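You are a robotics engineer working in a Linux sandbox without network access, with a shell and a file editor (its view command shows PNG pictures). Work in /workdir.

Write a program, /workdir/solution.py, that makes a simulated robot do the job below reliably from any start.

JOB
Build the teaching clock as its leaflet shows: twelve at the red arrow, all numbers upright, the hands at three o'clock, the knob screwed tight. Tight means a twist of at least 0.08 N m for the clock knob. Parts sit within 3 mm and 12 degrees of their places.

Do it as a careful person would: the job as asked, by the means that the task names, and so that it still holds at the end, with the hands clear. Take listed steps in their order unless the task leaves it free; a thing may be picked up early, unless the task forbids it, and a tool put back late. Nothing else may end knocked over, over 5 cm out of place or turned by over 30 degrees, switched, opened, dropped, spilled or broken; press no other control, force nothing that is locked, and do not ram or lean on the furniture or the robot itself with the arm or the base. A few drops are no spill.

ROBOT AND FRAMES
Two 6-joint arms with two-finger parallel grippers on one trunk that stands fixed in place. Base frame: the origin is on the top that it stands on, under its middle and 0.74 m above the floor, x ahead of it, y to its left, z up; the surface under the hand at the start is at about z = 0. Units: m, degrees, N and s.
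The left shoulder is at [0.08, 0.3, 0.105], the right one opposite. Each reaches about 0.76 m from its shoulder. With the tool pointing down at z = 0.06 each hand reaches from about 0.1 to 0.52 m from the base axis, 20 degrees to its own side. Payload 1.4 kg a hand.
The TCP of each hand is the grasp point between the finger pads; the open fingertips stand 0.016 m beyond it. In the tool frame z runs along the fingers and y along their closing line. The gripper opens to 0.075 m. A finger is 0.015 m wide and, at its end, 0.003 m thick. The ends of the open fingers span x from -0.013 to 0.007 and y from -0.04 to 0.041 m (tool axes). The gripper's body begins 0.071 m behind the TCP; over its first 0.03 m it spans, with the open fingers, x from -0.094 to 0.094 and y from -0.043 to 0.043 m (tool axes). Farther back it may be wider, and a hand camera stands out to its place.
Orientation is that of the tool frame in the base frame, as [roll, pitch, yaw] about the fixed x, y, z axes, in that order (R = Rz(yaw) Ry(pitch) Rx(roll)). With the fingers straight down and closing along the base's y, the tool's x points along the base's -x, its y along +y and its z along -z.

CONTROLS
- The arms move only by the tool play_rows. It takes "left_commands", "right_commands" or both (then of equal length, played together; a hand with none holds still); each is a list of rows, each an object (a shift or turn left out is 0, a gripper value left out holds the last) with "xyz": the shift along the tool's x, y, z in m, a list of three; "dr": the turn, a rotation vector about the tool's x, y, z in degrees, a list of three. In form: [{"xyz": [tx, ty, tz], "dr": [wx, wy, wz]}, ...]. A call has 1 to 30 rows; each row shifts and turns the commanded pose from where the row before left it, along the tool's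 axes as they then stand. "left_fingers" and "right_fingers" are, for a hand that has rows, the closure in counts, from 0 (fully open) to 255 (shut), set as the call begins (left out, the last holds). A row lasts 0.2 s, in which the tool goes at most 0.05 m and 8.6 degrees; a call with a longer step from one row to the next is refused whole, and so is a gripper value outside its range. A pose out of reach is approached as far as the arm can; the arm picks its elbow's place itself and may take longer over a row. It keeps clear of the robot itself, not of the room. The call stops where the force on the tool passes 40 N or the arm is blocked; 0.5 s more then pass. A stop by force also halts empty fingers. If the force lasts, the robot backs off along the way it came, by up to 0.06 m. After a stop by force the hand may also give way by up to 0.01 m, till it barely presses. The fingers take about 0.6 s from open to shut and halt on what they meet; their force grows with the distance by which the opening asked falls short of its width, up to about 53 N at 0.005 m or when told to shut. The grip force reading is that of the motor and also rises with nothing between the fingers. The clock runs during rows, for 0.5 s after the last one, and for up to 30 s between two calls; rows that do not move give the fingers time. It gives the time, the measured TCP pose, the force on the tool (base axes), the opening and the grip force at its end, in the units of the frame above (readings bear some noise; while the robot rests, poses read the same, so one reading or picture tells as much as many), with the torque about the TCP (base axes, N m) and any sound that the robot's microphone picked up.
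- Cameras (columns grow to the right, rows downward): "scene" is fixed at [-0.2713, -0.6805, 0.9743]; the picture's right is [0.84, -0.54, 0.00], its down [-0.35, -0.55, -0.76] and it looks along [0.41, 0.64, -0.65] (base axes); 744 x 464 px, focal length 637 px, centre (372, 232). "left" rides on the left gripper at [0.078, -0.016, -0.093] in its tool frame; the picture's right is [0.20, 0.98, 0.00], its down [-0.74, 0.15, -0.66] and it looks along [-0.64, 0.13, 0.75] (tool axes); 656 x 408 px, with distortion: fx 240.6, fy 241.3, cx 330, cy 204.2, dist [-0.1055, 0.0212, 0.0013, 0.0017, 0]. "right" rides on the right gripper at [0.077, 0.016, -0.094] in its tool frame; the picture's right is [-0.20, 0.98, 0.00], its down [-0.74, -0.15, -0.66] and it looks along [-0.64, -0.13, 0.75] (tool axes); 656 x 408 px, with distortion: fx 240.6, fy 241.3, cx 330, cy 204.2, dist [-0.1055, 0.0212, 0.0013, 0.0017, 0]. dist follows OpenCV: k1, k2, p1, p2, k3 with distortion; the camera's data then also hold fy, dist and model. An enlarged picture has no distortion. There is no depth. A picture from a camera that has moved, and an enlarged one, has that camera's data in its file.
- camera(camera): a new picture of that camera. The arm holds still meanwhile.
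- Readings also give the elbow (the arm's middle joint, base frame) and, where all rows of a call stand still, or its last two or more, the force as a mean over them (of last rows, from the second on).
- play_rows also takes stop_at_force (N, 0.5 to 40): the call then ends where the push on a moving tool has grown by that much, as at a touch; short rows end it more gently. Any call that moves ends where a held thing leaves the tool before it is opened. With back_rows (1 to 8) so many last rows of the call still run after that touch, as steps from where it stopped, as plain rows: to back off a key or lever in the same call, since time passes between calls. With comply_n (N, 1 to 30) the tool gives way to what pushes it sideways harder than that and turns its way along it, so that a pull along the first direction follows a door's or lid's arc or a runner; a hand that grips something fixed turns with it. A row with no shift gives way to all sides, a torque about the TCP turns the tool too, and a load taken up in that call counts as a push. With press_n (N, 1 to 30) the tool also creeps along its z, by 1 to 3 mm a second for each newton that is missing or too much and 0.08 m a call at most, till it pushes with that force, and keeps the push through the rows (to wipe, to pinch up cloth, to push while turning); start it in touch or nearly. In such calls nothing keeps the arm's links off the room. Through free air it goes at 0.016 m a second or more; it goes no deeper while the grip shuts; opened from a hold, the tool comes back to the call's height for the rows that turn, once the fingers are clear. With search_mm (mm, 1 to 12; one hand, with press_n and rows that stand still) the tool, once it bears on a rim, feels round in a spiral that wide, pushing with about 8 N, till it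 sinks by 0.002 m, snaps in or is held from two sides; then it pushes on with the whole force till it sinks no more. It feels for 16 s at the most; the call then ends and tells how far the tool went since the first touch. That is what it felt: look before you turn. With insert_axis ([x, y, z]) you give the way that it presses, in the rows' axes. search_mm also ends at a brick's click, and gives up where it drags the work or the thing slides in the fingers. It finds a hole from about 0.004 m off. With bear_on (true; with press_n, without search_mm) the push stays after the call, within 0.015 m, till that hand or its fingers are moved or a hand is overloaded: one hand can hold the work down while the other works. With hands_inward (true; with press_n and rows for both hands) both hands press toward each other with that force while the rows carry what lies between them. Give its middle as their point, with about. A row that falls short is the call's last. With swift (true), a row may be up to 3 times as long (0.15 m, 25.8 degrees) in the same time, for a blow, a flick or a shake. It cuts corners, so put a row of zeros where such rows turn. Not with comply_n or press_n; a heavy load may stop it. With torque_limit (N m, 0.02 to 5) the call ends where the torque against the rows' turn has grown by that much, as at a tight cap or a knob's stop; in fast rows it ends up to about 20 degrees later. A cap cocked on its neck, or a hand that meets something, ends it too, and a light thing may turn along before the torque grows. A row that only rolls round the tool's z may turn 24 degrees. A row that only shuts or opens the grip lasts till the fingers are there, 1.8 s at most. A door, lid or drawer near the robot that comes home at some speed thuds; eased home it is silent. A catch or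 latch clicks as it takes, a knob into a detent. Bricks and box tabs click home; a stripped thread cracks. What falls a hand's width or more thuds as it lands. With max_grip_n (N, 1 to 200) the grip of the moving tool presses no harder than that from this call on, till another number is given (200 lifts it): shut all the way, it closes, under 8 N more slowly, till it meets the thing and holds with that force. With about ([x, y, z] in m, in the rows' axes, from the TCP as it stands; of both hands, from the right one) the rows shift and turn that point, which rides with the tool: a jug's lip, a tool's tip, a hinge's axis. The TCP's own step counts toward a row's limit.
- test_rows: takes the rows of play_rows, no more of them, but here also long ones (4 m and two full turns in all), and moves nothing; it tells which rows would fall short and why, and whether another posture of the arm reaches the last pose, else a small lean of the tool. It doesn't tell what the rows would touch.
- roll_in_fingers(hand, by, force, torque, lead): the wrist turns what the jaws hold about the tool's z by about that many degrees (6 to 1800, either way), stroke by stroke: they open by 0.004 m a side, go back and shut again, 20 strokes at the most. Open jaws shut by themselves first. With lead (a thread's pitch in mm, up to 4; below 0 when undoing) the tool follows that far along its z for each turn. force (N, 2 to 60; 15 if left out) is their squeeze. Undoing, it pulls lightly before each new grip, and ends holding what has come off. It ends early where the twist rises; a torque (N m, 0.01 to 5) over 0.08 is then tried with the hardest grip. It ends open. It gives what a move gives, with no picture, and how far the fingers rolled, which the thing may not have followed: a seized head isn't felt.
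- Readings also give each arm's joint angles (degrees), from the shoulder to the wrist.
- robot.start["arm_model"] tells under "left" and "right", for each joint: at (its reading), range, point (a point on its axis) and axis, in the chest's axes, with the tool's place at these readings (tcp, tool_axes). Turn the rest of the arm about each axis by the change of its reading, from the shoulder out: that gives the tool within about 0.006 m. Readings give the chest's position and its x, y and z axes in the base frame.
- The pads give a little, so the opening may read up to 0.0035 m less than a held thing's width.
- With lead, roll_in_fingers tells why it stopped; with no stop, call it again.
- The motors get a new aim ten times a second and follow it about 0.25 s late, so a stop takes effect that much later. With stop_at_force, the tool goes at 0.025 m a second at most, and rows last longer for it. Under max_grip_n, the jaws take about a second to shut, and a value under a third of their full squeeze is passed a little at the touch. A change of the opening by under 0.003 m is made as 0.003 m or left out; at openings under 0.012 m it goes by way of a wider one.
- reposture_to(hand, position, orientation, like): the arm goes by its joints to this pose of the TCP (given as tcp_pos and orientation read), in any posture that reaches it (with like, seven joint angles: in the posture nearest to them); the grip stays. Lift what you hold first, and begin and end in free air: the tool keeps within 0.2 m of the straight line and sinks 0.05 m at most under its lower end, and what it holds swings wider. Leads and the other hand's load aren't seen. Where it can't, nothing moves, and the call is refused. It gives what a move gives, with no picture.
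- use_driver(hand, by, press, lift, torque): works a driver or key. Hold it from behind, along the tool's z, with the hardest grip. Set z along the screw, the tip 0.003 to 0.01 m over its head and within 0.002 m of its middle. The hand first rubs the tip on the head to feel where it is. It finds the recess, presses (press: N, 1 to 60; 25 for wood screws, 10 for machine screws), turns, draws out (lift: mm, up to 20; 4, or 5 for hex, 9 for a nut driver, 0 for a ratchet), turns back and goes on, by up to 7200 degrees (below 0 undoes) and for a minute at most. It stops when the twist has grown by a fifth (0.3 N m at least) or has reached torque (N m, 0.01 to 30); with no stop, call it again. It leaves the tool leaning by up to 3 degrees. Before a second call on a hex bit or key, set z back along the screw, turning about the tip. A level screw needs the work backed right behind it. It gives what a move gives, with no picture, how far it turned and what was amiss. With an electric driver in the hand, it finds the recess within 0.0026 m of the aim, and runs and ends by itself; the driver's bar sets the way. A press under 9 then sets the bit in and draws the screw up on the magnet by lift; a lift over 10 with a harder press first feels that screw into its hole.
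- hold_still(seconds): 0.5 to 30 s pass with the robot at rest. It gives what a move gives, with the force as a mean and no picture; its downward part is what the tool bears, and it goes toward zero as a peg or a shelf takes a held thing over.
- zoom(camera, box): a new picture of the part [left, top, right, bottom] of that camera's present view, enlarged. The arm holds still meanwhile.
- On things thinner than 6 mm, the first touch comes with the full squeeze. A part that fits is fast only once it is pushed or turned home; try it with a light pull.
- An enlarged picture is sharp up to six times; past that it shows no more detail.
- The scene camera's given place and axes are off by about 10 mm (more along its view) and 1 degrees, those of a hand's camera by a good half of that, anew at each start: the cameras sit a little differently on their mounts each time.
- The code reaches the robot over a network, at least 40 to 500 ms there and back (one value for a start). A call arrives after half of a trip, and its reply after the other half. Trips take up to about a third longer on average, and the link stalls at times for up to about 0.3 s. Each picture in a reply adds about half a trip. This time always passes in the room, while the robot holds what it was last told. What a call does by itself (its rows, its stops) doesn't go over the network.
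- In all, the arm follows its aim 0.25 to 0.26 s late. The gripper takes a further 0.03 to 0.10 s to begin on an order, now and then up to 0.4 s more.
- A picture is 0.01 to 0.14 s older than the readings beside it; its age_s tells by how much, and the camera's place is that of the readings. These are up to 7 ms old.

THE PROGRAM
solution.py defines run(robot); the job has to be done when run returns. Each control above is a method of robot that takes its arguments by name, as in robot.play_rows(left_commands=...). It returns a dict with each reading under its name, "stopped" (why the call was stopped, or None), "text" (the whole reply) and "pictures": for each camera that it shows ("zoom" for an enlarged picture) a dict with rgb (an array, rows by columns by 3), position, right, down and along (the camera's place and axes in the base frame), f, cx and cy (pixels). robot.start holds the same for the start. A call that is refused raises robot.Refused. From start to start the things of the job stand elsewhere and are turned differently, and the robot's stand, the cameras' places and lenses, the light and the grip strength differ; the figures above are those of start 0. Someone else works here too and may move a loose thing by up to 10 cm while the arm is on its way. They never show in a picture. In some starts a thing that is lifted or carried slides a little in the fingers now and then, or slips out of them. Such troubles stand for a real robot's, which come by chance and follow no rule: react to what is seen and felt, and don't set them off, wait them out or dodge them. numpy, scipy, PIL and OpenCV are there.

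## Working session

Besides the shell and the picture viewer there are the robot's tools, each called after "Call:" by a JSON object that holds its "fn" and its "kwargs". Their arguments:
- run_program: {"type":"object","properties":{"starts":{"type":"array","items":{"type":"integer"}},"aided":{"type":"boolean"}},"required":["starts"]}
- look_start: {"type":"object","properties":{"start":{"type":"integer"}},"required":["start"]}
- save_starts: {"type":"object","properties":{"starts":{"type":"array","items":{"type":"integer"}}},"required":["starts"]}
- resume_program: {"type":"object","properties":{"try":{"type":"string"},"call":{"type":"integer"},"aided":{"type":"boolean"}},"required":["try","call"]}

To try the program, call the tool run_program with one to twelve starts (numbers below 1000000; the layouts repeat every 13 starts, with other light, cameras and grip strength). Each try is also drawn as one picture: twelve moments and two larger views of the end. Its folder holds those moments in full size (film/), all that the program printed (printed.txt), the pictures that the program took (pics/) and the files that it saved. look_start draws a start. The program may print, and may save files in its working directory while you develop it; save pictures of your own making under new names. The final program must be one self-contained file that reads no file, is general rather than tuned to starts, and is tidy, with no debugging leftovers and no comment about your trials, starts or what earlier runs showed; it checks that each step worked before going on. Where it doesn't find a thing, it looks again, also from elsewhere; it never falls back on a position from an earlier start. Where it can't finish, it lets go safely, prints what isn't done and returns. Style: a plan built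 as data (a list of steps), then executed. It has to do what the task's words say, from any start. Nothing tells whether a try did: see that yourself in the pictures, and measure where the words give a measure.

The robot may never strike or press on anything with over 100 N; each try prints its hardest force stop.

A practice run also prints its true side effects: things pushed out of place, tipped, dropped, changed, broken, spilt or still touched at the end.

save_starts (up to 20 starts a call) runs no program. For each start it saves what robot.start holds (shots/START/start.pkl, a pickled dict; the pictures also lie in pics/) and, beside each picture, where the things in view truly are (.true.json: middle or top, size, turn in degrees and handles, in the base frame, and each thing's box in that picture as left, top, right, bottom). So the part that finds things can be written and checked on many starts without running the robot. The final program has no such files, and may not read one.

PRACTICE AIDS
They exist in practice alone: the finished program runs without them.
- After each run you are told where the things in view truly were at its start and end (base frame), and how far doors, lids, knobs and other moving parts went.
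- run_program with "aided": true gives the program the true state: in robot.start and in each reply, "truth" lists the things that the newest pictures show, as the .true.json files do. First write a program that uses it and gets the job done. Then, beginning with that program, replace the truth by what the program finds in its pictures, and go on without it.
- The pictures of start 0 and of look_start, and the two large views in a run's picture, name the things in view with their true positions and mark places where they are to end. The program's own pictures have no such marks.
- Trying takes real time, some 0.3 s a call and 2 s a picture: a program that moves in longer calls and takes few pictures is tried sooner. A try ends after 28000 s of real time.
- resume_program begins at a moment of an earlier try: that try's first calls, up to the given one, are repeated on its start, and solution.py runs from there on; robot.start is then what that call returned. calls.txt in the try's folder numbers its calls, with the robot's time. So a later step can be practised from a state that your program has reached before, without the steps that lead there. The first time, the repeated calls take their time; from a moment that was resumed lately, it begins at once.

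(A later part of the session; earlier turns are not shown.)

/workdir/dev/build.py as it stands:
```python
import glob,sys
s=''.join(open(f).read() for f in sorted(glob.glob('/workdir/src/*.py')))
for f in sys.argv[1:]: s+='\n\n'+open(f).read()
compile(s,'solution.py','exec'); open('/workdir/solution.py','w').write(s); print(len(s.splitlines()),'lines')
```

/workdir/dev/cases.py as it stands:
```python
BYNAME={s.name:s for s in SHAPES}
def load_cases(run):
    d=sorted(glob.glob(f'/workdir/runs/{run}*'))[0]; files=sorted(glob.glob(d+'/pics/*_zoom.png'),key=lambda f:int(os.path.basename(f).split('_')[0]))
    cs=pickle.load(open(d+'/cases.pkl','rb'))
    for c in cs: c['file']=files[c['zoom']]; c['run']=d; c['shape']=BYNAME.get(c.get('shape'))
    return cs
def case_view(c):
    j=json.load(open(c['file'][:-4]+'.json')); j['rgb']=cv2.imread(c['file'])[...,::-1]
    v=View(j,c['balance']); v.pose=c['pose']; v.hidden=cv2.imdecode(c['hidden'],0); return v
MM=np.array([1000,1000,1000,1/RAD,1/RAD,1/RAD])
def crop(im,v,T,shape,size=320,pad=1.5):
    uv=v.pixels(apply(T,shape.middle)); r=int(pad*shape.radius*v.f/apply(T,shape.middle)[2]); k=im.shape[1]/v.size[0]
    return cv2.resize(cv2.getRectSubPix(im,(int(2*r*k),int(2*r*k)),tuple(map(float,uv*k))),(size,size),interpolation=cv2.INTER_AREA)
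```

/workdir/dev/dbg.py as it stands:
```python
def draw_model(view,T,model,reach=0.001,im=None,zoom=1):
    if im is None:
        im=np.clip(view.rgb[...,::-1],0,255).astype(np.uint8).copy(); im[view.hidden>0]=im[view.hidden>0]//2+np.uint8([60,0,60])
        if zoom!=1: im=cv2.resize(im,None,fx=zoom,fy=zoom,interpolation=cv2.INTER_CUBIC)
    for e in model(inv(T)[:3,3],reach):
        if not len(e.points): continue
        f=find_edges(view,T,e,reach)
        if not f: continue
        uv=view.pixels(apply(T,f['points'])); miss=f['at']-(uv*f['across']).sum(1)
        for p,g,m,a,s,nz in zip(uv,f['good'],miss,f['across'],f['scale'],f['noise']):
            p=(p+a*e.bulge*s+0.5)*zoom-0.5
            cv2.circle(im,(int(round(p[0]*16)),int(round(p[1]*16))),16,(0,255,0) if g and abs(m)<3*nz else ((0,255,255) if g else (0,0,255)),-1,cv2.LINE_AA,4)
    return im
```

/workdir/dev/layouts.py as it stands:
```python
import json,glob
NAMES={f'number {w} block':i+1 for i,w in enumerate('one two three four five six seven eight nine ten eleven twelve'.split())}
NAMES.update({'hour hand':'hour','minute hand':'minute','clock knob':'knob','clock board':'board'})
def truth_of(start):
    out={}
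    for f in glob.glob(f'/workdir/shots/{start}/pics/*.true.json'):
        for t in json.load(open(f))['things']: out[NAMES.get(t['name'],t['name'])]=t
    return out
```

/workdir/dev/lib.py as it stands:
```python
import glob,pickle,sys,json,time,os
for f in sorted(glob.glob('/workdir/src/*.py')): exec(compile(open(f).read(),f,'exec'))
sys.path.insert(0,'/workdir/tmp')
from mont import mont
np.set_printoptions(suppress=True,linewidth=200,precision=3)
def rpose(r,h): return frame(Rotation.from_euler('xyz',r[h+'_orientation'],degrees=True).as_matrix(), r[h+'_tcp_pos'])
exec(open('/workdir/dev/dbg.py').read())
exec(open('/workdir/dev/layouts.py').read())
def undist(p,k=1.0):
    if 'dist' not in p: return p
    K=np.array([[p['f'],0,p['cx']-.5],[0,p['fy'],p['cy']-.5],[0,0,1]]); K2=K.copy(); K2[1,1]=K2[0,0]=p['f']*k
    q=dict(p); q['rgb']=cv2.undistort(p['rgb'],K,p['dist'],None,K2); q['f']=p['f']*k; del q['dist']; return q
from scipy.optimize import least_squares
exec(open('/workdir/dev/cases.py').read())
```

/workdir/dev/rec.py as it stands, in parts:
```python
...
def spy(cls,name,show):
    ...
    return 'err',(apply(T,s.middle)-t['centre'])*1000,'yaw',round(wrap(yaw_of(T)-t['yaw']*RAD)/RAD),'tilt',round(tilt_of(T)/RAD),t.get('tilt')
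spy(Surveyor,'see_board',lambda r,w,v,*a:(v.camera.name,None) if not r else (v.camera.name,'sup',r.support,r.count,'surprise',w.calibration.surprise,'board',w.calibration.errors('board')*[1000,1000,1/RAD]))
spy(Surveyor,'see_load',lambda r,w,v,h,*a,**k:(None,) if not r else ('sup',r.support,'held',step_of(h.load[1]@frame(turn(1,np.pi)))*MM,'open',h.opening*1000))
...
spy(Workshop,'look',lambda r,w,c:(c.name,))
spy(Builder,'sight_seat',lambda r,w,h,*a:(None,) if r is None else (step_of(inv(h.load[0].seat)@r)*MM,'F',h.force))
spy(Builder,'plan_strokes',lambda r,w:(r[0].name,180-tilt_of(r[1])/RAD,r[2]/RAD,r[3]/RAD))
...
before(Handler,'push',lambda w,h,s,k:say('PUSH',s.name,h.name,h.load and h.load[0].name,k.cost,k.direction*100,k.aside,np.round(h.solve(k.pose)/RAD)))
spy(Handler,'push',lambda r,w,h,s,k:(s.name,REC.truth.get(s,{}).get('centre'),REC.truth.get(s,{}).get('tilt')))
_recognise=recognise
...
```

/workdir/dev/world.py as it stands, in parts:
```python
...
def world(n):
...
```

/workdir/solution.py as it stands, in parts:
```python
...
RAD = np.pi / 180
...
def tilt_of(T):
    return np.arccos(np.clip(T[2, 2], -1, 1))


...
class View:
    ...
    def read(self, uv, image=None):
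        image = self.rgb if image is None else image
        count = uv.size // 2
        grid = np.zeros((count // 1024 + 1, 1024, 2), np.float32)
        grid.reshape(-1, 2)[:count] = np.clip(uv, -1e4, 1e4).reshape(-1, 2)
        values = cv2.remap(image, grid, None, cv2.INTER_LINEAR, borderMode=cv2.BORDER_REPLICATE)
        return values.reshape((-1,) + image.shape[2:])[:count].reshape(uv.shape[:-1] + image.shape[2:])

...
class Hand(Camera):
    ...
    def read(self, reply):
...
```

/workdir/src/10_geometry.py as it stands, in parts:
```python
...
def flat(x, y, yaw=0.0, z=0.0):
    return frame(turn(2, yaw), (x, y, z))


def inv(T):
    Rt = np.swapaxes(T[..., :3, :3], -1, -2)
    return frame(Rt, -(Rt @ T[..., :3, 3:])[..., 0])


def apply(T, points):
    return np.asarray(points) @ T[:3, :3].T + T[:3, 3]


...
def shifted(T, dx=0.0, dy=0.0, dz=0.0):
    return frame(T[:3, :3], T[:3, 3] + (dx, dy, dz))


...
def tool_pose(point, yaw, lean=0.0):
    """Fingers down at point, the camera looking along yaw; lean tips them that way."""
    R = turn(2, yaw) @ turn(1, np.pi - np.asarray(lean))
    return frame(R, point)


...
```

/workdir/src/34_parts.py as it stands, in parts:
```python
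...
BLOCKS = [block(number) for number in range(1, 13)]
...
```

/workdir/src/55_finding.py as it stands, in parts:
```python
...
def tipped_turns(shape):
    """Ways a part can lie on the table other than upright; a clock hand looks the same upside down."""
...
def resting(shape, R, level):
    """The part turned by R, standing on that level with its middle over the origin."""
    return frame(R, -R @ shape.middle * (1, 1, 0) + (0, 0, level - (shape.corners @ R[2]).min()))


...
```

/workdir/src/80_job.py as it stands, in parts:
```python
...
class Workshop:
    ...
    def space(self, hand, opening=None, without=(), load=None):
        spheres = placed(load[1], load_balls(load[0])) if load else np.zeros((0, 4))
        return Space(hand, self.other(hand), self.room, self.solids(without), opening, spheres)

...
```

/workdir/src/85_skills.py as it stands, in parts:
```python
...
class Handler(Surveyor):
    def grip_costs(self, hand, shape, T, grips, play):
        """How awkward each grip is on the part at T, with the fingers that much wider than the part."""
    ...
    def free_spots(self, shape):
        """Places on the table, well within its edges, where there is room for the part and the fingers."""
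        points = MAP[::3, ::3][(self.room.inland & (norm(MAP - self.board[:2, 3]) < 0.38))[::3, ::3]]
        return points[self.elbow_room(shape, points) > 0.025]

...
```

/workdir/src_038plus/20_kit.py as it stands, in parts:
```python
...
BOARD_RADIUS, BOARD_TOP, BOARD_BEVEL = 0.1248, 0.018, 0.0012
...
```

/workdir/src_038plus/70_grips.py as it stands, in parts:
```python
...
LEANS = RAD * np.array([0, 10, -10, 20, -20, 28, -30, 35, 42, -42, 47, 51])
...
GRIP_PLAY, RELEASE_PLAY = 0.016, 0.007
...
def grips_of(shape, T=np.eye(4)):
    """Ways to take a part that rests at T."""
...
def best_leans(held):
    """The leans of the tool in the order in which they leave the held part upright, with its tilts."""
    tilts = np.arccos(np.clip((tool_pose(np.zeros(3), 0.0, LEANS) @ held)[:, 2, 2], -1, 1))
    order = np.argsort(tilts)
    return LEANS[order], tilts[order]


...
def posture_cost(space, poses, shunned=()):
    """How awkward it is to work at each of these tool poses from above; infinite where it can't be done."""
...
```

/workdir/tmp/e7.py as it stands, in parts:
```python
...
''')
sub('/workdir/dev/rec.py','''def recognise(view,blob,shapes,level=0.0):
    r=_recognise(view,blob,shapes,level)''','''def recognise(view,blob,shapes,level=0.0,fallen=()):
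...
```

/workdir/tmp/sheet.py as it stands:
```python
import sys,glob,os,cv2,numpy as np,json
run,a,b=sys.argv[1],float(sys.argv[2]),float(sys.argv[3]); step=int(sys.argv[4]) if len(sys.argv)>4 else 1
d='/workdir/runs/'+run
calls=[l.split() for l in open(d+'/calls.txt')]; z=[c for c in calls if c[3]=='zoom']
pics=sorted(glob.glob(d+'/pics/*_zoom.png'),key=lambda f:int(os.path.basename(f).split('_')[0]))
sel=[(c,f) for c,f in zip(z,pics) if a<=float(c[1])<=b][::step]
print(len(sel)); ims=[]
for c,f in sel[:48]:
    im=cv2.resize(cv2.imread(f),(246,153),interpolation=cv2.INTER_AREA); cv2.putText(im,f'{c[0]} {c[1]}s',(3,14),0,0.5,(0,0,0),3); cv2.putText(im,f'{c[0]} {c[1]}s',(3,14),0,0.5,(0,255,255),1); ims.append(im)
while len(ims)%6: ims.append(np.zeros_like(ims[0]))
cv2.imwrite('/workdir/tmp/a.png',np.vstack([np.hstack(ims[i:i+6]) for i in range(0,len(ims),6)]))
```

View /workdir/tmp/a.png

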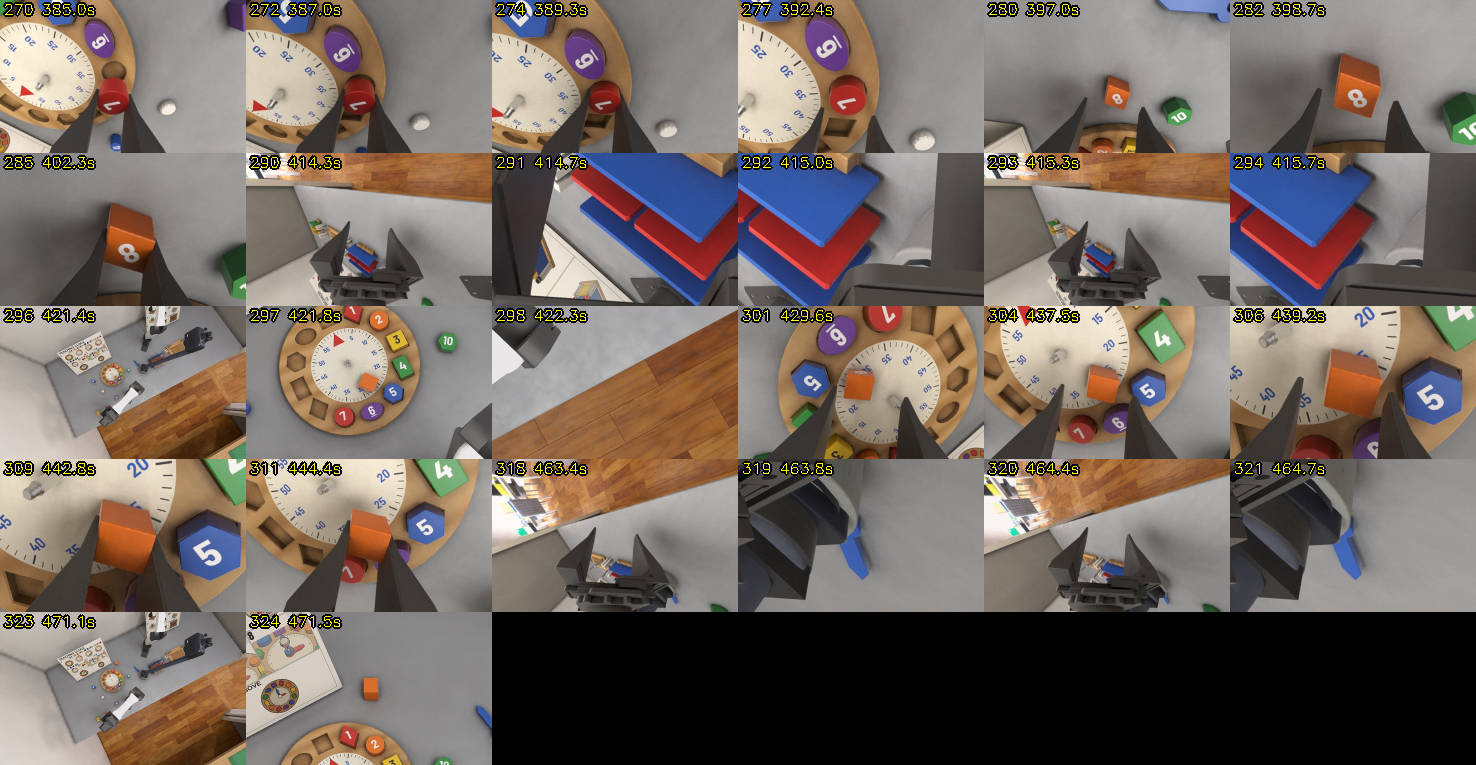

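```bash
cd /workdir && cp solution.py tmp/solution_039.py && python - <<'EOF'
s=open('dev/rec.py').read()
s=s.replace("'surprise',w.calibration.surprise,","").replace("'F',h.force","'F',h.reply[h.name+'_ft_force']")
s=s.replace("spy(Handler,'push'","spy(Handler,'put_down',lambda r,w,h,*a:('q',np.round(h.q/RAD),'lean',180-tilt_of(h.pose)/RAD))\nspy(Handler,'push'",1)
open('dev/rec.py','w').write(s)
EOF
sed -n 100,130p dev/rec.py; cat dev/drop.py; cat dev/world.py; python dev/build.py dev/rec.py
```

```text
    except StopIteration: finish(BUILDER)
    except Exception:
        say(traceback.format_exc()); print(REC.text[-1][-900:])
    r=BUILDER.room; pickle.dump(dict(height=r.height,indoors=r.indoors,cleared=r.cleared,table=r.table),open('room.pkl','wb'))
    REC.save(); print(REC.n,'calls',REC.zooms,'pics',round(time.process_time()),'cpu;',REC.troubles)
def finish(b):
    bad=[(s.name,)+terr(s,T) for s,T in b.loose.items() if s in REC.truth and (norm(apply(T,s.middle)-REC.truth[s]['centre'])>0.012 or (s is not KNOB and abs(wrap(yaw_of(T)-REC.truth[s]['yaw']*RAD))>0.2))]
    print('missing',[s.name for s in SHAPES if s not in b.loose],'bad',bad,'strangers',[(c,np.round(p[:2]*100).tolist()) for c,p in b.strangers])
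# ---- development only: lets go of parts in mid carry
_getattr=Recorder.__getattr__
DROP=dict(left=None,done=set(),rng=np.random.default_rng(int(time.time())))
def _arm(w,h,s,g):
    if s.name in DROPS and s.name not in DROP['done']: DROP['left']=int(DROP['rng'].integers(*DROP_ROWS))
    else: DROP['left']=None
before(Handler,'pick',_arm)
def _dropping(s,name):
    call=_getattr(s,name)
    if name!='play_rows': return call
    def play(**k):
        side='left' if 'left_commands' in k else 'right'; rows=k[side+'_commands']
        hand=[h for h in BUILDER.hands if h.name==side][0]
        if not hand.load or DROP['left'] is None or 'stop_at_force' in k or side+'_fingers' in k: return call(**k)
        if DROP['left']>=len(rows): DROP['left']-=len(rows); return call(**k)
        still=[{'xyz':[0,0,0],'dr':[0,0,0]}]; n=DROP['left']; DROP['left']=None; DROP['done'].add(hand.load[0].name)
        if n: call(**{side+'_commands':rows[:n]})
        call(**{side+'_commands':rows[n:n+1]+still*2,side+'_fingers':int(255*(1-(hand.opening+0.01)/0.075))})
        r=dict(call(**{side+'_commands':still*4,side+'_fingers':255})); r['stopped']='dropped'
        say('DROPPED',hand.load[0].name,np.array(r[side+'_tcp_pos'])*1000)
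        hand.read(r); hand.aim=hand.reading
        return r
    return play
Recorder.__getattr__=_dropping
exec(open('/workdir/dev/lib.py').read())
RUNS={0:'037_start52',1:'037_start53',2:'038_start54',3:'037_start55',4:'038_start56',5:'037_start57',6:'038_start58',7:'038_start59',8:'038_start60',9:'037_start61',10:'038_start62',11:'038_start63',12:'038_start64'}
class Still:
    Refused=RuntimeError
    def __init__(s,n): s.start=pickle.load(open(f'/workdir/runs/{RUNS[n]}/log.pkl','rb'))[0]
def world(n):
    b=Builder(Still(n)); r=pickle.load(open(f'/workdir/runs/{RUNS[n]}/room.pkl','rb')); R=b.room
    R.height,R.cleared,R.table,R.seen=r['height'],r['cleared'],r['table'],r['indoors']; R.distance=None
    cs=load_cases(RUNS[n])
    b.calibration.restart_board([c for c in cs if c['kind']=='board'][12]['T']); b.board_known=True; R.focus=b.board[:2,3]
    for c in cs:
        if c['kind']=='part' and c['shape'] not in b.loose: b.loose[c['shape']]=c['T']
    for h in b.hands: h.q=RAD*np.array([-60,-12,105,75,90,0]); h.calibrated=True
    return b
3040 lines
```

Call:
{"fn": "run_program", "kwargs": {"starts": [72]}}

```text
start 72: the program ran to its end; ended at 1093 s after 717 calls; force stops 0; side effects: none; picture: runs/040_start72/film.png
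truly, at the start (base frame, m): clock board middle [0.307, 0.156, 0.025], turned -136.0 degrees; number one block middle [0.017, 0.129, 0.013], turned 156.0 degrees; number two block middle [0.458, 0.397, 0.013], turned 61.0 degrees; number three block middle [0.045, -0.125, 0.013], turned -103.0 degrees; number four block middle [0.615, 0.379, 0.013], turned -74.0 degrees; number five block middle [-0.049, 0.079, 0.013], turned 160.0 degrees; number six block middle [0.131, 0.221, 0.013], turned 56.0 degrees; number eight block middle [0.208, -0.008, 0.013], turned -5.0 degrees; number nine block middle [0.312, 0.582, 0.013], turned 33.0 degrees; number ten block middle [0.153, 0.063, 0.013], turned -170.0 degrees; number eleven block middle [0.47, 0.288, 0.013], turned 22.0 degrees; number twelve block middle [0.185, 0.376, 0.013], turned 135.0 degrees; hour hand middle [0.235, 0.501, 0.005], turned 90.0 degrees; minute hand middle [0.099, -0.046, 0.005], turned -125.0 degrees; clock knob middle [0.343, 0.358, 0.008], turned 168.0 degrees; teaching clock leaflet middle [0.59, 0.057, 0.133], turned -133.0 degrees
truly, at the end (base frame, m): clock board middle [0.306, 0.156, 0.025], turned -136.0 degrees; number one block middle [0.329, 0.065, 0.022], turned -136.0 degrees; number two block middle [0.28, 0.066, 0.022], turned -135.0 degrees; number three block middle [0.238, 0.091, 0.022], turned -136.0 degrees; number four block middle [0.213, 0.134, 0.022], turned 44.0 degrees; number five block middle [0.215, 0.183, 0.022], turned -137.0 degrees; number six block middle [0.241, 0.226, 0.022], turned -136.0 degrees; number seven block middle [0.285, 0.249, 0.022], turned -135.0 degrees; number eight block middle [0.333, 0.247, 0.022], turned -136.0 degrees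; number nine block middle [0.376, 0.222, 0.022], turned -136.0 degrees; number ten block middle [0.398, 0.179, 0.022], turned -135.0 degrees; number eleven block middle [0.398, 0.13, 0.022], turned -137.0 degrees; number twelve block middle [0.372, 0.088, 0.022], turned -137.0 degrees; hour hand middle [0.295, 0.145, 0.024], turned 134.0 degrees; minute hand middle [0.326, 0.138, 0.033], turned 45.0 degrees; clock knob middle [0.306, 0.156, 0.048], turned 66.0 degrees
717 calls 260 pics 69 cpu; ['168:the left arm does not get there: stopped in row 14 (left han', "212:the block 4 can't be taken", '305:the block 4 does not go into its place', '411:the left arm was stopped: out of reach', '607:the right arm does not get there: stopped in row 6 (right ha']
```

```bash
cd /workdir && awk -F'[][]' '$2>=155 && $2<=345' runs/040_start72/trace.txt | grep -v "follow\|see_board" | cut -c1-190
```

```text
[155] glide left miss [-0.6 -0.9  2.4] [-0.1 -0.2 -0.2] F [0.1, 0.7, 0.9]
[157] glide left miss [-0.2 -1.7 -0.2] [0.  0.1 0.1] F [-1.6, 0.2, -1.6]
[157] note block 4 n o   t r u t h
[157] put_down q [ -7.  20.  98.  32. 101.  19.] lean 34.85
[157] PICK block 4 left width 24.0 cost 0.21
[160] note block 4 n o   t r u t h
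[161] glide left miss [-0.6  1.4  0.6] [ 0.  -0.2  0.2] F [1.3, -0.6, 0.4]
[162] note block 4 n o   t r u t h
[163] glide left miss [0.6 0.7 2. ] [ 0.1 -0.2  0.2] F [-3.1, -0.8, 0.1]
[164] glide left miss [0.6 0.3 1.2] [ 0.1 -0.2  0.1] F [-1.1, 0.0, 0.7]
[166] see_load sup 0.97 held [ 1.6  0.3 29.1  8.   8.1 89.3] open 23.0
[167] glide left miss [-0.1 -1.2 -3. ] [ 0.1 -0.  -0.3] F [-1.1, -0.1, -1.9]
[168] STOPPED stopped in row 14 (left hand): the held thing left the tool; the commanded pose is now the measured one
[168] TROUBLE the left arm does not get there: stopped in row 14 (left hand): the held thing left the tool; the commanded pose is now the measured one
[170] look left
[171] recognise green [23.1 18.2] ('block 4', 1.62, 0.98)
[171] note block 4 n o   t r u t h
[171] identify left missing [] strangers [('grey', [39.0, -3.0]), ('orange', [-19.0, 25.0]), ('red', [-6.0, -7.0]), ('blue', [-7.0, -11.0]), ('blue', [-6.0, -14.0])]
[173] look left
[174] note block 4 n o   t r u t h
[174] PUSH block 4 left None 4.42 [-70.7 -70.7   0. ] 0.0 [ 12. -12. 133.  60.  87.  79.]
[178] note block 4 n o   t r u t h
[179] glide left miss [-0.8  0.6  0.4] [ 0.  -0.2  0. ] F [-0.3, -0.6, 1.1]
[180] glide left miss [ 1.1 -0.  -0.5] [ 0.3 -0.2 -0.2] F [0.7, 1.3, 2.9]
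[181] glide left miss [ 0.7 -0.4 -2.3] [ 0.4 -0.1  0. ] F [-2.2, -0.1, -2.2]
[182] recognise green [22.4 16.7] ('block 4', 1.55, 0.95)
[182] note block 4 n o   t r u t h
[182] push block 4 None None
[182] PICK block 4 left width 36.0 cost 1.87
[185] note block 4 n o   t r u t h
[185] PICK block 4 left width 36.0 cost 1.89
[188] note block 4 n o   t r u t h
[188] PICK block 4 left width 36.0 cost 1.91
[191] note block 4 n o   t r u t h
[191] PICK block 4 left width 36.0 cost 1.93
[194] note block 4 n o   t r u t h
[194] PICK block 4 left width 36.0 cost 1.95
[197] note block 4 n o   t r u t h
[197] PICK block 4 left width 36.0 cost 1.97
[200] note block 4 n o   t r u t h
[200] PICK block 4 left width 36.0 cost 1.99
[203] note block 4 n o   t r u t h
[203] PICK block 4 left width 36.0 cost 2.0
[206] note block 4 n o   t r u t h
[206] PICK block 4 left width 36.0 cost 2.02
[209] note block 4 n o   t r u t h
[209] PICK block 4 left width 36.0 cost 2.03
[212] note block 4 n o   t r u t h
[212] TROUBLE the block 4 can't be taken
[212] PICK block 4 left width 36.0 cost 2.05
[215] note block 4 n o   t r u t h
[215] PICK block 4 left width 36.0 cost 2.07
[218] note block 4 n o   t r u t h
[219] glide left miss [0.6 0.  1.9] [-0.  -0.  -0.1] F [0.4, 0.1, 1.4]
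[220] recognise green [21.9 15.9] ('block 4', 1.72, 1.0)
[220] note block 4 n o   t r u t h
[221] glide left miss [0.1 0.1 0. ] [ 0.1 -0.1 -0.1] F [-0.4, 0.3, -1.7]
[221] PICK block 4 left width 36.0 cost 4.57
[224] note block 4 n o   t r u t h
[224] recognise blue [9.7 0.3] ('minute hand', 1.68, 0.95)
[224] note minute hand n o   t r u t h
[224] PICK block 4 left width 36.0 cost 4.58
[227] note block 4 n o   t r u t h
[227] recognise blue [9.6 0.2] ('minute hand', 1.68, 0.94)
[227] note minute hand n o   t r u t h
[227] PICK block 4 left width 36.0 cost 4.57
[230] note block 4 n o   t r u t h
[230] recognise blue [9.7 0.4] ('minute hand', 1.68, 0.94)
[230] note minute hand n o   t r u t h
[230] PICK block 4 left width 36.0 cost 4.57
[233] note block 4 n o   t r u t h
[233] recognise blue [9.6 0.2] ('minute hand', 1.72, 0.96)
[233] note minute hand n o   t r u t h
[234] glide left miss [-0.5  0.2  0.9] [-0.  -0.2 -0.1] F [4.0, 1.7, 0.9]
[235] recognise green [20.9  9.9] ('block 4', 1.0, 0.77)
[235] note block 4 n o   t r u t h
[236] glide left miss [-1.8  0.6  0.2] [-0.4  0.4 -0.1] F [-1.6, -1.2, 0.4]
[238] see_load sup 0.74 held [-10.8   0.1  23.  -65.7   0.1 167.6] open 35.0
[239] glide left miss [-1.3  0.7 -1.9] [-0.1  0.3 -0.1] F [-0.8, -0.9, -3.2]
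[239] PUT DOWN block 4
[240] see_load sup 0.7 held [ -11.     0.1   23.    65.7   -0.  -167.5] open 35.0
[242] glide left miss [ 0.8 -1.7  0.9] [ 0.  -0.2 -0. ] F [-0.5, 0.1, 1.1]
[244] glide left miss [-0.3 -0.4 -1. ] [0. 0. 0.] F [0.2, 0.8, -1.1]
[244] note block 4 n o   t r u t h
[244] put_down q [ 31.  -3. 134.  69. 113. -56.] lean 30.03
[244] PICK block 4 left width 36.0 cost 0.0
[247] note block 4 n o   t r u t h
[248] glide left miss [-0.8 -0.5 -0.3] [-0.2  0.1 -0.1] F [3.4, -0.1, 1.8]
[249] note block 4 n o   t r u t h
[250] glide left miss [-0.5  1.9  1.1] [-0.1 -0.   0.1] F [0.8, -1.0, 1.7]
[251] glide left miss [-0.3  1.2  0.3] [-0.1  0.1 -0.1] F [0.0, -0.4, 1.2]
[253] see_load sup 0.81 held [ -4.    0.4  28.6  -0.5   0.1 179.8] open 35.0
[254] glide left miss [ 0.  -0.3 -1.6] [-0.1  0.2 -0.2] F [-0.7, 0.0, -1.9]
[256] see_load sup 0.81 held [ -4.1   0.5  28.6  -0.6   0.4 179.9] open 35.0
[256] sight_seat [-2.7 -0.9 47.  -0.3 -0.2 -0.9] F [0.5, 0.1, 2.2]
[257] glide left miss [ 0.1 -0.4  1.1] [ 0.1 -0.1 -0.2] F [0.6, -0.2, 0.9]
[258] see_load sup 0.82 held [ -4.    0.5  28.6  -0.6   0.5 179.9] open 35.0
[258] sight_seat [ 0.1  0.2 15.4 -0.2  0.  -0. ] F [0.6, -0.2, 0.9]
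[259] STOPPED stopped in row 8 (left hand): the force on the tool changed by as much as was asked; the commanded pose now lies on the row's line, as far along as the tool got
[259] glide left miss [-1.7 -0.7  8.6] [-0.   0.4  0. ] F [-1.4, 2.4, 1.2]
[260] see_load sup 0.69 held [ -4.1   0.5  28.5  -0.8   0.5 179.9] open 35.0
[260] sight_seat [ 1.8 -1.   6.9 -0.3 -0.3  0.1] F [-1.4, 2.4, 1.2]
[262] STOPPED stopped in row 6 (left hand): the force on the tool changed by as much as was asked; the commanded pose now lies on the row's line, as far along as the tool got
[263] see_load sup 0.73 held [ -4.1   0.5  28.4  -0.9   0.4 179.9] open 34.8
[263] sight_seat [ 0.5  0.7  6.9 -0.1 -0.2  0.1] F [-1.8, 1.8, -0.4]
[265] STOPPED stopped in row 6 (left hand): the force on the tool changed by as much as was asked; the commanded pose now lies on the row's line, as far along as the tool got
[266] see_load sup 0.71 held [ -4.1   0.6  28.4  -1.    0.4 179.9] open 34.8
[266] sight_seat [ 0.6 -0.1  6.9  0.1 -0.4  0.2] F [2.0, -0.9, 0.6]
[268] STOPPED stopped in row 6 (left hand): the force on the tool changed by as much as was asked; the commanded pose now lies on the row's line, as far along as the tool got
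[269] see_load sup 0.73 held [ -4.2   0.5  28.2  -1.2   0.1 179.9] open 34.8
[269] sight_seat [-1.9 -1.1  5.9 -0.2  0.   0.1] F [-2.0, 1.6, 0.9]
[271] STOPPED stopped in row 6 (left hand): the force on the tool changed by as much as was asked; the commanded pose now lies on the row's line, as far along as the tool got
[272] see_load sup 0.72 held [ -4.2   0.5  28.2  -1.4  -0.  179.8] open 34.8
[272] sight_seat [-0.4  0.8  6.7  0.3  0.1  0.1] F [-1.7, 1.7, 0.7]
[273] glide left miss [ 2.1 -0.2 -0.1] [-0.2 -0.1 -0. ] F [0.8, -0.6, -1.1]
[274] see_load sup 0.81 held [ -4.1   0.6  28.2  -1.3   0.2 179.9] open 34.8
[274] sight_seat [-1.2  1.7 13.8  0.4  0.4  0. ] F [0.8, -0.6, -1.1]
[275] STOPPED stopped in row 8 (left hand): the force on the tool changed by as much as was asked; the commanded pose now lies on the row's line, as far along as the tool got
[275] glide left miss [-0.5 -1.1  8.4] [ 0.3 -0.2 -0.1] F [-0.6, 1.6, 1.3]
[276] see_load sup 0.68 held [ -4.2   0.6  28.   -1.4   0.3 179.9] open 34.8
[276] sight_seat [ 0.7 -0.   7.1 -0.1  0.5 -0. ] F [-0.6, 1.6, 1.3]
[278] STOPPED stopped in row 6 (left hand): the force on the tool changed by as much as was asked; the commanded pose now lies on the row's line, as far along as the tool got
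[279] see_load sup 0.75 held [ -4.2   0.6  28.   -1.5   0.3 179.9] open 34.8
[279] sight_seat [ 0.3 -0.4  6.9 -0.2 -0.1 -0. ] F [-1.0, 0.6, 3.1]
[281] STOPPED stopped in row 5 (left hand): the force on the tool changed by as much as was asked; the commanded pose now lies on the row's line, as far along as the tool got
[282] see_load sup 0.73 held [ -4.2   0.7  28.   -1.6   0.4 179.9] open 34.8
[282] sight_seat [-0.8  0.9  7.  -0.3  0.1 -0.1] F [1.1, -0.3, -0.4]
[284] STOPPED stopped in row 6 (left hand): the force on the tool changed by as much as was asked; the commanded pose now lies on the row's line, as far along as the tool got
[285] see_load sup 0.72 held [ -4.2   0.6  28.   -1.7   0.3 179.9] open 34.8
[285] sight_seat [-0.  -0.2  6.9 -0.1 -0.1 -0.1] F [-1.0, 2.1, 1.5]
[287] STOPPED stopped in row 6 (left hand): the force on the tool changed by as much as was asked; the commanded pose now lies on the row's line, as far along as the tool got
[288] see_load sup 0.72 held [ -4.3   0.6  28.   -1.7   0.2 179.8] open 34.8
[288] sight_seat [ 0.5  2.1  7.5  0.1 -0.1 -0. ] F [0.2, 0.4, 2.2]
[289] glide left miss [ 0.4 -1.2 -1.1] [ 0.1 -0.1 -0.1] F [-2.3, 1.9, -2.6]
[290] see_load sup 0.84 held [ -4.1   0.7  27.9  -1.6   0.4 179.9] open 34.8
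[290] sight_seat [ 0.3  1.1 13.  -0.1  0.4 -0.2] F [-2.3, 1.9, -2.6]
[291] STOPPED stopped in row 7 (left hand): the force on the tool changed by as much as was asked; the commanded pose now lies on the row's line, as far along as the tool got
[291] glide left miss [-0.3  0.3  7.9] [ 0.3  0.3 -0. ] F [-1.7, 1.0, 1.9]
[292] see_load sup 0.73 held [ -4.2   0.6  27.9  -1.7   0.1 179.9] open 34.8
[292] sight_seat [ 0.8 -0.7  7.1 -0.3 -0.1 -0.1] F [-1.7, 1.0, 1.9]
[294] STOPPED stopped in row 6 (left hand): the force on the tool changed by as much as was asked; the commanded pose now lies on the row's line, as far along as the tool got
[295] see_load sup 0.73 held [ -4.2   0.6  27.8  -1.8   0.1 179.8] open 34.8
[295] sight_seat [-0.4  1.4  7.2  0.1  0.3 -0. ] F [1.2, -0.1, 0.2]
[297] STOPPED stopped in row 6 (left hand): the force on the tool changed by as much as was asked; the commanded pose now lies on the row's line, as far along as the tool got
[298] see_load sup 0.71 held [ -4.2   0.5  27.8  -1.9  -0.1 179.8] open 34.8
[298] sight_seat [-1.  -0.1  6.1  0.5  0.6 -0.1] F [-0.5, 1.4, 0.2]
[300] STOPPED stopped in row 6 (left hand): the force on the tool changed by as much as was asked; the commanded pose now lies on the row's line, as far along as the tool got
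[301] see_load sup 0.74 held [ -4.3   0.5  27.7  -2.   -0.1 179.8] open 34.8
[301] sight_seat [ 0.9 -1.   7.3  0.2  0.5 -0. ] F [0.1, 1.2, 1.7]
[303] STOPPED stopped in row 6 (left hand): the force on the tool changed by as much as was asked; the commanded pose now lies on the row's line, as far along as the tool got
[304] see_load sup 0.69 held [ -4.3   0.5  27.7  -2.1  -0.1 179.8] open 34.8
[304] sight_seat [ 1.5 -0.4  7.1  0.1  0.  -0.1] F [-0.5, 1.9, 0.8]
[305] glide left miss [ 2.1  0.3 -1.8] [ 0.  -0.2  0. ] F [-0.1, -0.7, -2.2]
[305] TROUBLE the block 4 does not go into its place
[307] glide left miss [ 1.4  0.9 -1.2] [ 0.1 -0.3 -0.1] F [-0.4, 0.2, -1.8]
[307] PUT DOWN block 4
[308] see_load sup 0.81 held [ -4.2   0.6  27.7  -1.9   0.2 179.9] open 34.8
[311] glide left miss [ 1.8 -1.7  2.2] [ 0.5 -0.2  0.3] F [-0.3, 0.1, 2.7]
[313] glide left miss [-0.2 -0.2 -1.7] [ 0.1 -0.4 -0.1] F [0.5, 0.8, -2.1]
[313] note block 4 n o   t r u t h
[313] put_down q [ 62. -13. 130.  66.  89.  32.] lean 0.84
[313] PICK block 4 left width 24.0 cost 0.0
[317] note block 4 n o   t r u t h
[318] glide left miss [ 0.5 -0.4 -0.2] [ 0.2 -0.3  0.4] F [0.5, -0.6, 2.4]
[319] note block 4 n o   t r u t h
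[320] glide left miss [-0.7 -0.2 -0.8] [ 0.2 -0.2  0.1] F [0.4, -0.1, 1.8]
[322] see_load sup 0.79 held [-3.   0.  27.2 -0.5 -0.9 90.2] open 23.0
[323] glide left miss [ 0.  -0.2 -1.3] [ 0.2 -0.2  0.2] F [-1.1, 2.7, -2.5]
[325] see_load sup 0.69 held [-3.1  0.1 27.1 -0.5 -1.  90.1] open 23.0
[325] sight_seat [-2.1  0.  49.9 -0.   0.1 -0.5] F [1.1, -1.1, 2.0]
[326] glide left miss [1.4 0.1 0.3] [-0.  -0.  -0.1] F [-0.1, 0.5, 0.6]
[327] see_load sup 0.65 held [-3.   0.1 27.2 -0.5 -1.  90.1] open 23.0
[327] sight_seat [-1.7  0.8 14.  -0.   0.1 -0. ] F [-0.1, 0.5, 0.6]
[328] STOPPED stopped in row 7 (left hand): the force on the tool changed by as much as was asked; the commanded pose now lies on the row's line, as far along as the tool got
[328] glide left miss [-0.   0.4  8.3] [-0.1 -0.1  0.1] F [-1.9, 2.7, 0.8]
[329] see_load sup 0.57 held [-3.   0.1 27.2 -0.6 -1.1 90.2] open 23.0
[329] sight_seat [-0.9 -0.3  6.9  0.3  0.1  0.2] F [-1.9, 2.7, 0.8]
[332] see_load None
[332] sight_seat [ 0.5  0.2 -1.   0.4  0.2  0.1] F [-0.3, 2.5, 5.5]
[334] glide left miss [ 0.2  0.9 -3.1] [0.3 0.1 0.2] F [-0.7, -0.3, -1.9]
[335] see_seated block 4 [ 0.8 -1.3 -0.3 -0.1 -0.1  0.3]
[335] STEP put the block 5 in its place clock 460.8 cpu 46.01
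[335] PICK block 5 left width 31.18 cost 0.0
[339] note block 5 n o   t r u t h
[340] glide left miss [ 0.7 -1.   1.8] [-0.   0.3  0.3] F [1.7, -0.3, 1.7]
[341] note block 5 n o   t r u t h
[342] glide left miss [-1.6 -0.1  0.1] [ 0.1 -0.   0.1] F [1.0, -0.4, 1.2]
[344] see_load sup 0.99 held [-1.7  0.3 26.9 -0.1  0.5  0. ] open 30.3
[345] glide left miss [-1.5 -0.6 -2.5] [ 0.2 -0.1 -0.2] F [1.1, -0.7, -2.5]
```

```bash
cd /workdir && awk '$1==160 || $1==345 {print}' runs/040_start72/calls.txt; python tmp/sheet.py 040_start72 $(awk '$1==160 {print $2}' runs/040_start72/calls.txt) $(awk '$1==290 {print $2}' runs/040_start72/calls.txt) 1
```

```text
160 240.2 s zoom
345 475.3 s play_rows
46
```

View /workdir/tmp/a.png

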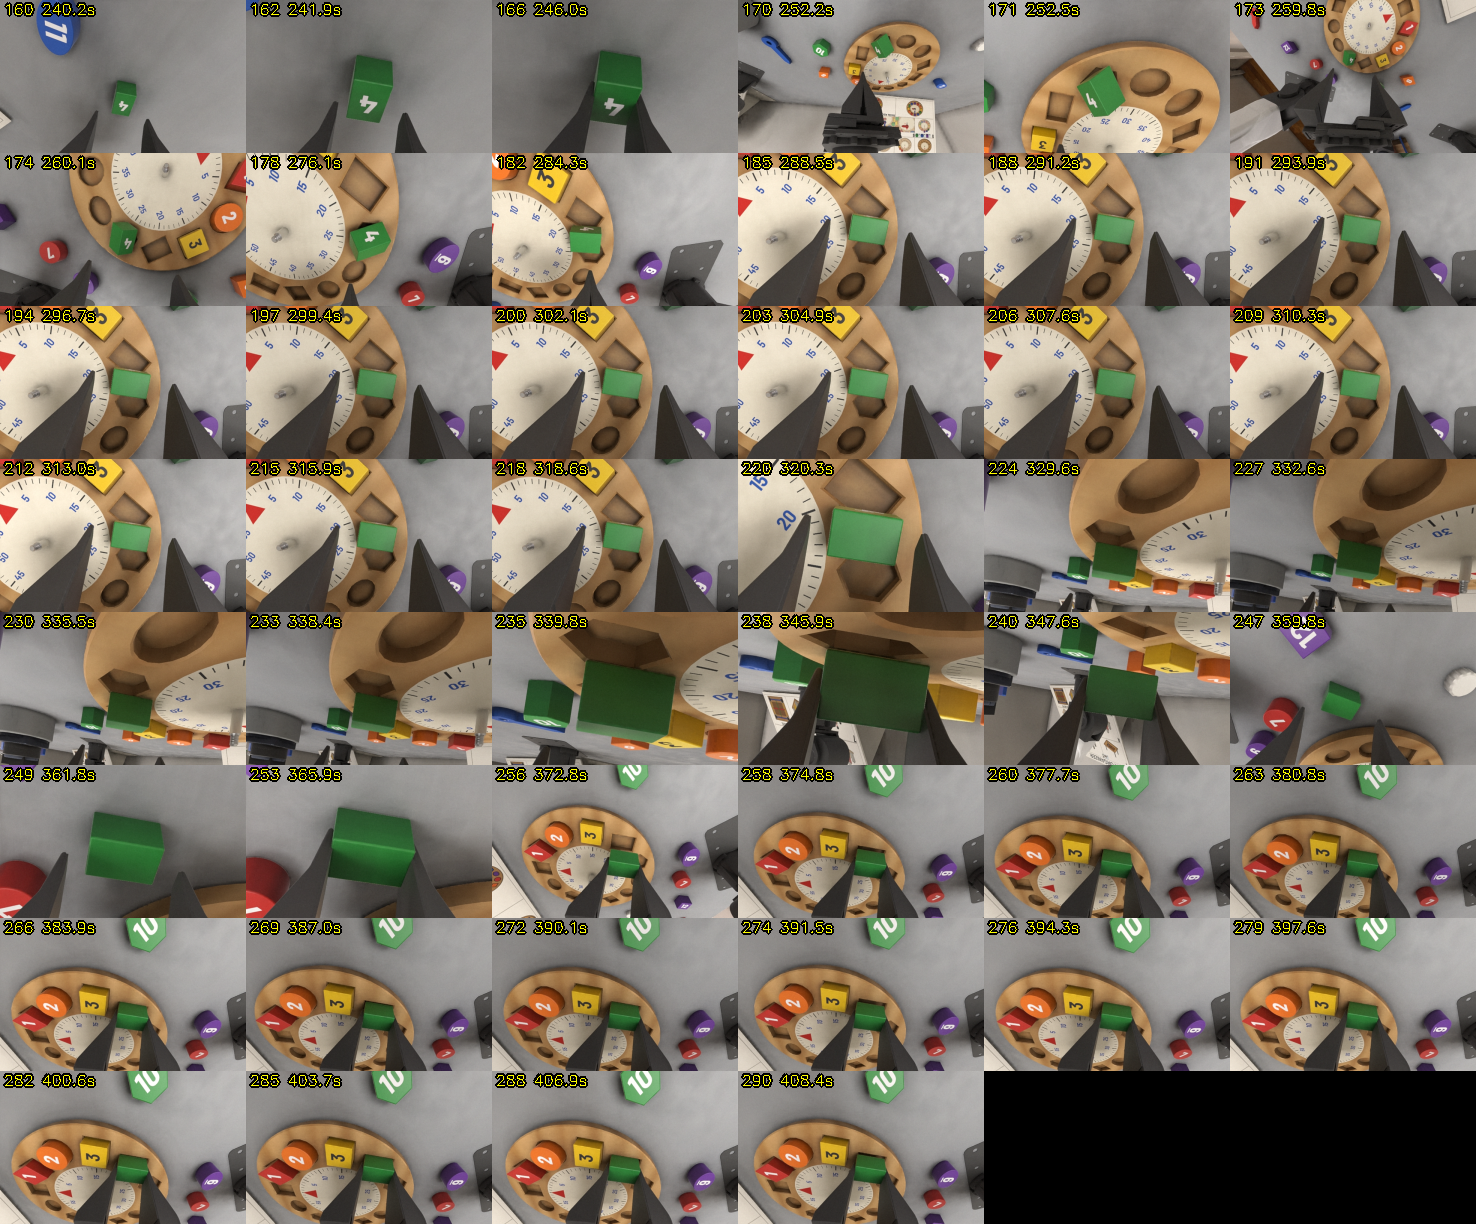

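```bash
cd /workdir && awk -F'[][]' '$2>=598 && $2<=640' runs/040_start72/trace.txt | grep -v "follow\|see_board\|glide" | cut -c1-170; python tmp/sheet.py 040_start72 $(awk '$1==598 {print $2}' runs/040_start72/calls.txt) $(awk '$1==640 {print $2}' runs/040_start72/calls.txt) 1; cat dev/lib.py; cat > tmp/flip1.py <<'EOF'
exec(open('/workdir/dev/world.py').read())
b=world(7); s=BLOCKS[7]
for k in BLOCKS[:7]: b.loose.pop(k,None); b.seated.append(k)
class Stop(Exception): pass
for place,level in (((0.33,-0.07),0),((0.27,0.15),BOARD_TOP)):
  for yaw in range(0,360,45):
    T=flat(*place,yaw*RAD)@resting(s,tipped_turns(s)[1],level); b.loose[s]=T
    grips=grips_of(s,T); ch=[(h,g) for h in b.hands for g in grips]
    take=np.concatenate([b.grip_costs(h,s,T,grips,GRIP_PLAY) for h in b.hands])
    tilts=np.array([best_leans(inv(g.pose))[1][0] for _,g in ch]); k=(take+12*tilts).argmin(); h,g=ch[k]
    held=inv(g.pose); b.loose.pop(s); spots=b.free_spots(s)
    places=np.array([flat(*spot,y) for spot in spots for y in np.arange(12)*30*RAD])
    for lean,tilt in zip(*best_leans(held)):
        rest=tool_pose(np.zeros(3),0.0,lean)@held; rest=shifted(rest,*-apply(rest,s.middle)[:2],-apply(rest,s.corners)[:,2].min())
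        n=np.isfinite(posture_cost(b.space(h,g.width+GRIP_PLAY),places@rest@inv(held))).sum()
        if n: break
    print(place,yaw,h.name,'take lean',LEANS[k%12]/RAD,'cost',take[k].round(1),'hoped',round(tilts[k]/RAD),'put lean',lean/RAD,'tilt',round(tilt/RAD),n,'feasible take leans',sorted({round(LEANS[i%12]/RAD) for i in np.flatnonzero(np.isfinite(take))}))
EOF
python tmp/flip1.py
```

```text
[600] note minute hand n o   t r u t h
[602] note minute hand n o   t r u t h
[605] see_load sup 0.84 held [ -6.3  -0.1  19.2 -14.9 -17.6  76.4] open 24.1
[607] STOPPED stopped in row 6 (right hand): the held thing left the tool; the commanded pose is now the measured one
[607] TROUBLE the right arm does not get there: stopped in row 6 (right hand): the held thing left the tool; the commanded pose is now the measured one
[610] look right
[611] recognise blue [15.8  7.5] ('minute hand', 1.81, 0.98)
[611] note minute hand n o   t r u t h
[611] identify right missing [] strangers [('grey', [39.0, -3.0]), ('orange', [-19.0, 25.0]), ('red', [-6.0, -7.0]), ('blue', [-7.0, -11.0]), ('blue', [-6.0, -14.0])]
[611] PICK minute hand left width 25.6 cost 0.21
[615] note minute hand n o   t r u t h
[617] note minute hand n o   t r u t h
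[620] see_load sup 0.96 held [-2.3  0.2 19.   7.4  7.5 89. ] open 24.7
[623] see_load sup 0.92 held [-2.4  0.2 19.   7.4  7.5 89. ] open 24.7
[623] sight_seat [ 0.3  2.5 35.3 -0.2  0.4  6.1] F [0.4, -0.5, 2.8]
[625] see_load sup 0.83 held [-2.6  0.1 18.9  7.4  7.4 89.1] open 24.7
[625] sight_seat [ 0.5  1.7 25.  -0.2  0.4  5.9] F [0.3, -1.6, 1.9]
[627] see_load sup 0.9 held [-2.6  0.2 18.9  7.1  7.4 88.9] open 24.7
[627] sight_seat [-0.3  0.9 -1.1  0.4 -0.1  6.2] F [0.3, -0.4, 3.2]
[630] see_seated minute hand [-0.3  0.6  0.4 -8.2 -0.9  6.8]
[630] STEP put the knob in its place clock 889.0 cpu 66.25
[630] PICK knob left width 27.0 cost 0.0
[633] note knob n o   t r u t h
[635] note knob n o   t r u t h
[638] see_load sup 0.82 held [-1.   0.4 21.4 -0.2  0.2 91.2] open 25.8
15
import glob,pickle,sys,json,time,os
for f in sorted(glob.glob('/workdir/src/*.py')): exec(compile(open(f).read(),f,'exec'))
sys.path.insert(0,'/workdir/tmp')
from mont import mont
np.set_printoptions(suppress=True,linewidth=200,precision=3)
def rpose(r,h): return frame(Rotation.from_euler('xyz',r[h+'_orientation'],degrees=True).as_matrix(), r[h+'_tcp_pos'])
exec(open('/workdir/dev/dbg.py').read())
exec(open('/workdir/dev/layouts.py').read())
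def undist(p,k=1.0):
    if 'dist' not in p: return p
    K=np.array([[p['f'],0,p['cx']-.5],[0,p['fy'],p['cy']-.5],[0,0,1]]); K2=K.copy(); K2[1,1]=K2[0,0]=p['f']*k
    q=dict(p); q['rgb']=cv2.undistort(p['rgb'],K,p['dist'],None,K2); q['f']=p['f']*k; del q['dist']; return q
from scipy.optimize import least_squares
exec(open('/workdir/dev/cases.py').read())
(0.33, -0.07) 0 left take lean -20.0 cost 2.5 hoped 68 put lean -42.0 tilt 68 148 feasible take leans [-30, -20, 20, 28, 35, 42, 47]
(0.33, -0.07) 45 right take lean 28.0 cost 4.6 hoped 67 put lean 51.0 tilt 67 215 feasible take leans [28, 35, 42, 47]
(0.33, -0.07) 90 right take lean -29.999999999999996 cost 4.6 hoped 78 put lean -42.0 tilt 78 153 feasible take leans [-30, 47]
(0.33, -0.07) 135 left take lean 42.0 cost 8.8 hoped 6 put lean -29.999999999999996 tilt 18 293 feasible take leans [-10, 0, 42]
(0.33, -0.07) 180 left take lean -29.999999999999996 cost 3.4 hoped 9 put lean 47.0 tilt 13 357 feasible take leans [-30, 20, 28, 35, 42, 47]
(0.33, -0.07) 225 left take lean -29.999999999999996 cost 2.7 hoped 9 put lean 47.0 tilt 13 357 feasible take leans [-30, -20, -10, 0, 10, 20, 28, 35, 42, 47]
(0.33, -0.07) 270 right take lean 47.0 cost 5.4 hoped 1 put lean -29.999999999999996 tilt 13 250 feasible take leans [-10, 0, 10, 20, 28, 35, 42, 47]
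(0.33, -0.07) 315 right take lean -29.999999999999996 cost 5.8 hoped 9 put lean 47.0 tilt 13 227 feasible take leans [-30, -20, -10, 0, 10, 20, 28, 35, 42]
(0.27, 0.15) 0 left take lean -10.0 cost 2.0 hoped 29 put lean 51.0 tilt 29 351 feasible take leans [-20, -10, 0, 10, 20, 28, 35, 42, 47, 51]
(0.27, 0.15) 45 left take lean 28.0 cost 3.4 hoped 20 put lean -42.0 tilt 20 134 feasible take leans [-30, -20, -10, 0, 10, 20, 28, 35, 42, 47]
(0.27, 0.15) 90 left take lean 42.0 cost 5.2 hoped 6 put lean -29.999999999999996 tilt 18 293 feasible take leans [-20, -10, 0, 10, 20, 28, 35, 42, 47, 51]
(0.27, 0.15) 135 left take lean 47.0 cost 5.6 hoped 1 put lean -29.999999999999996 tilt 13 283 feasible take leans [10, 20, 28, 35, 42, 47, 51]
(0.27, 0.15) 180 left take lean 35.0 cost 3.6 hoped 13 put lean -42.0 tilt 13 133 feasible take leans [-20, -10, 0, 10, 20, 28, 35, 42, 47, 51]
(0.27, 0.15) 225 left take lean 42.0 cost 4.7 hoped 6 put lean -29.999999999999996 tilt 18 293 feasible take leans [-30, -20, -10, 0, 10, 20, 28, 35, 42, 47]
(0.27, 0.15) 270 right take lean 42.0 cost 4.7 hoped 6 put lean -29.999999999999996 tilt 18 249 feasible take leans [-20, -10, 0, 10, 20, 28, 35, 42, 47, 51]
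(0.27, 0.15) 315 right take lean -20.0 cost 2.2 hoped 19 put lean 51.0 tilt 19 213 feasible take leans [-20, -10, 0, 10, 20, 28, 35, 42, 47, 51]
```

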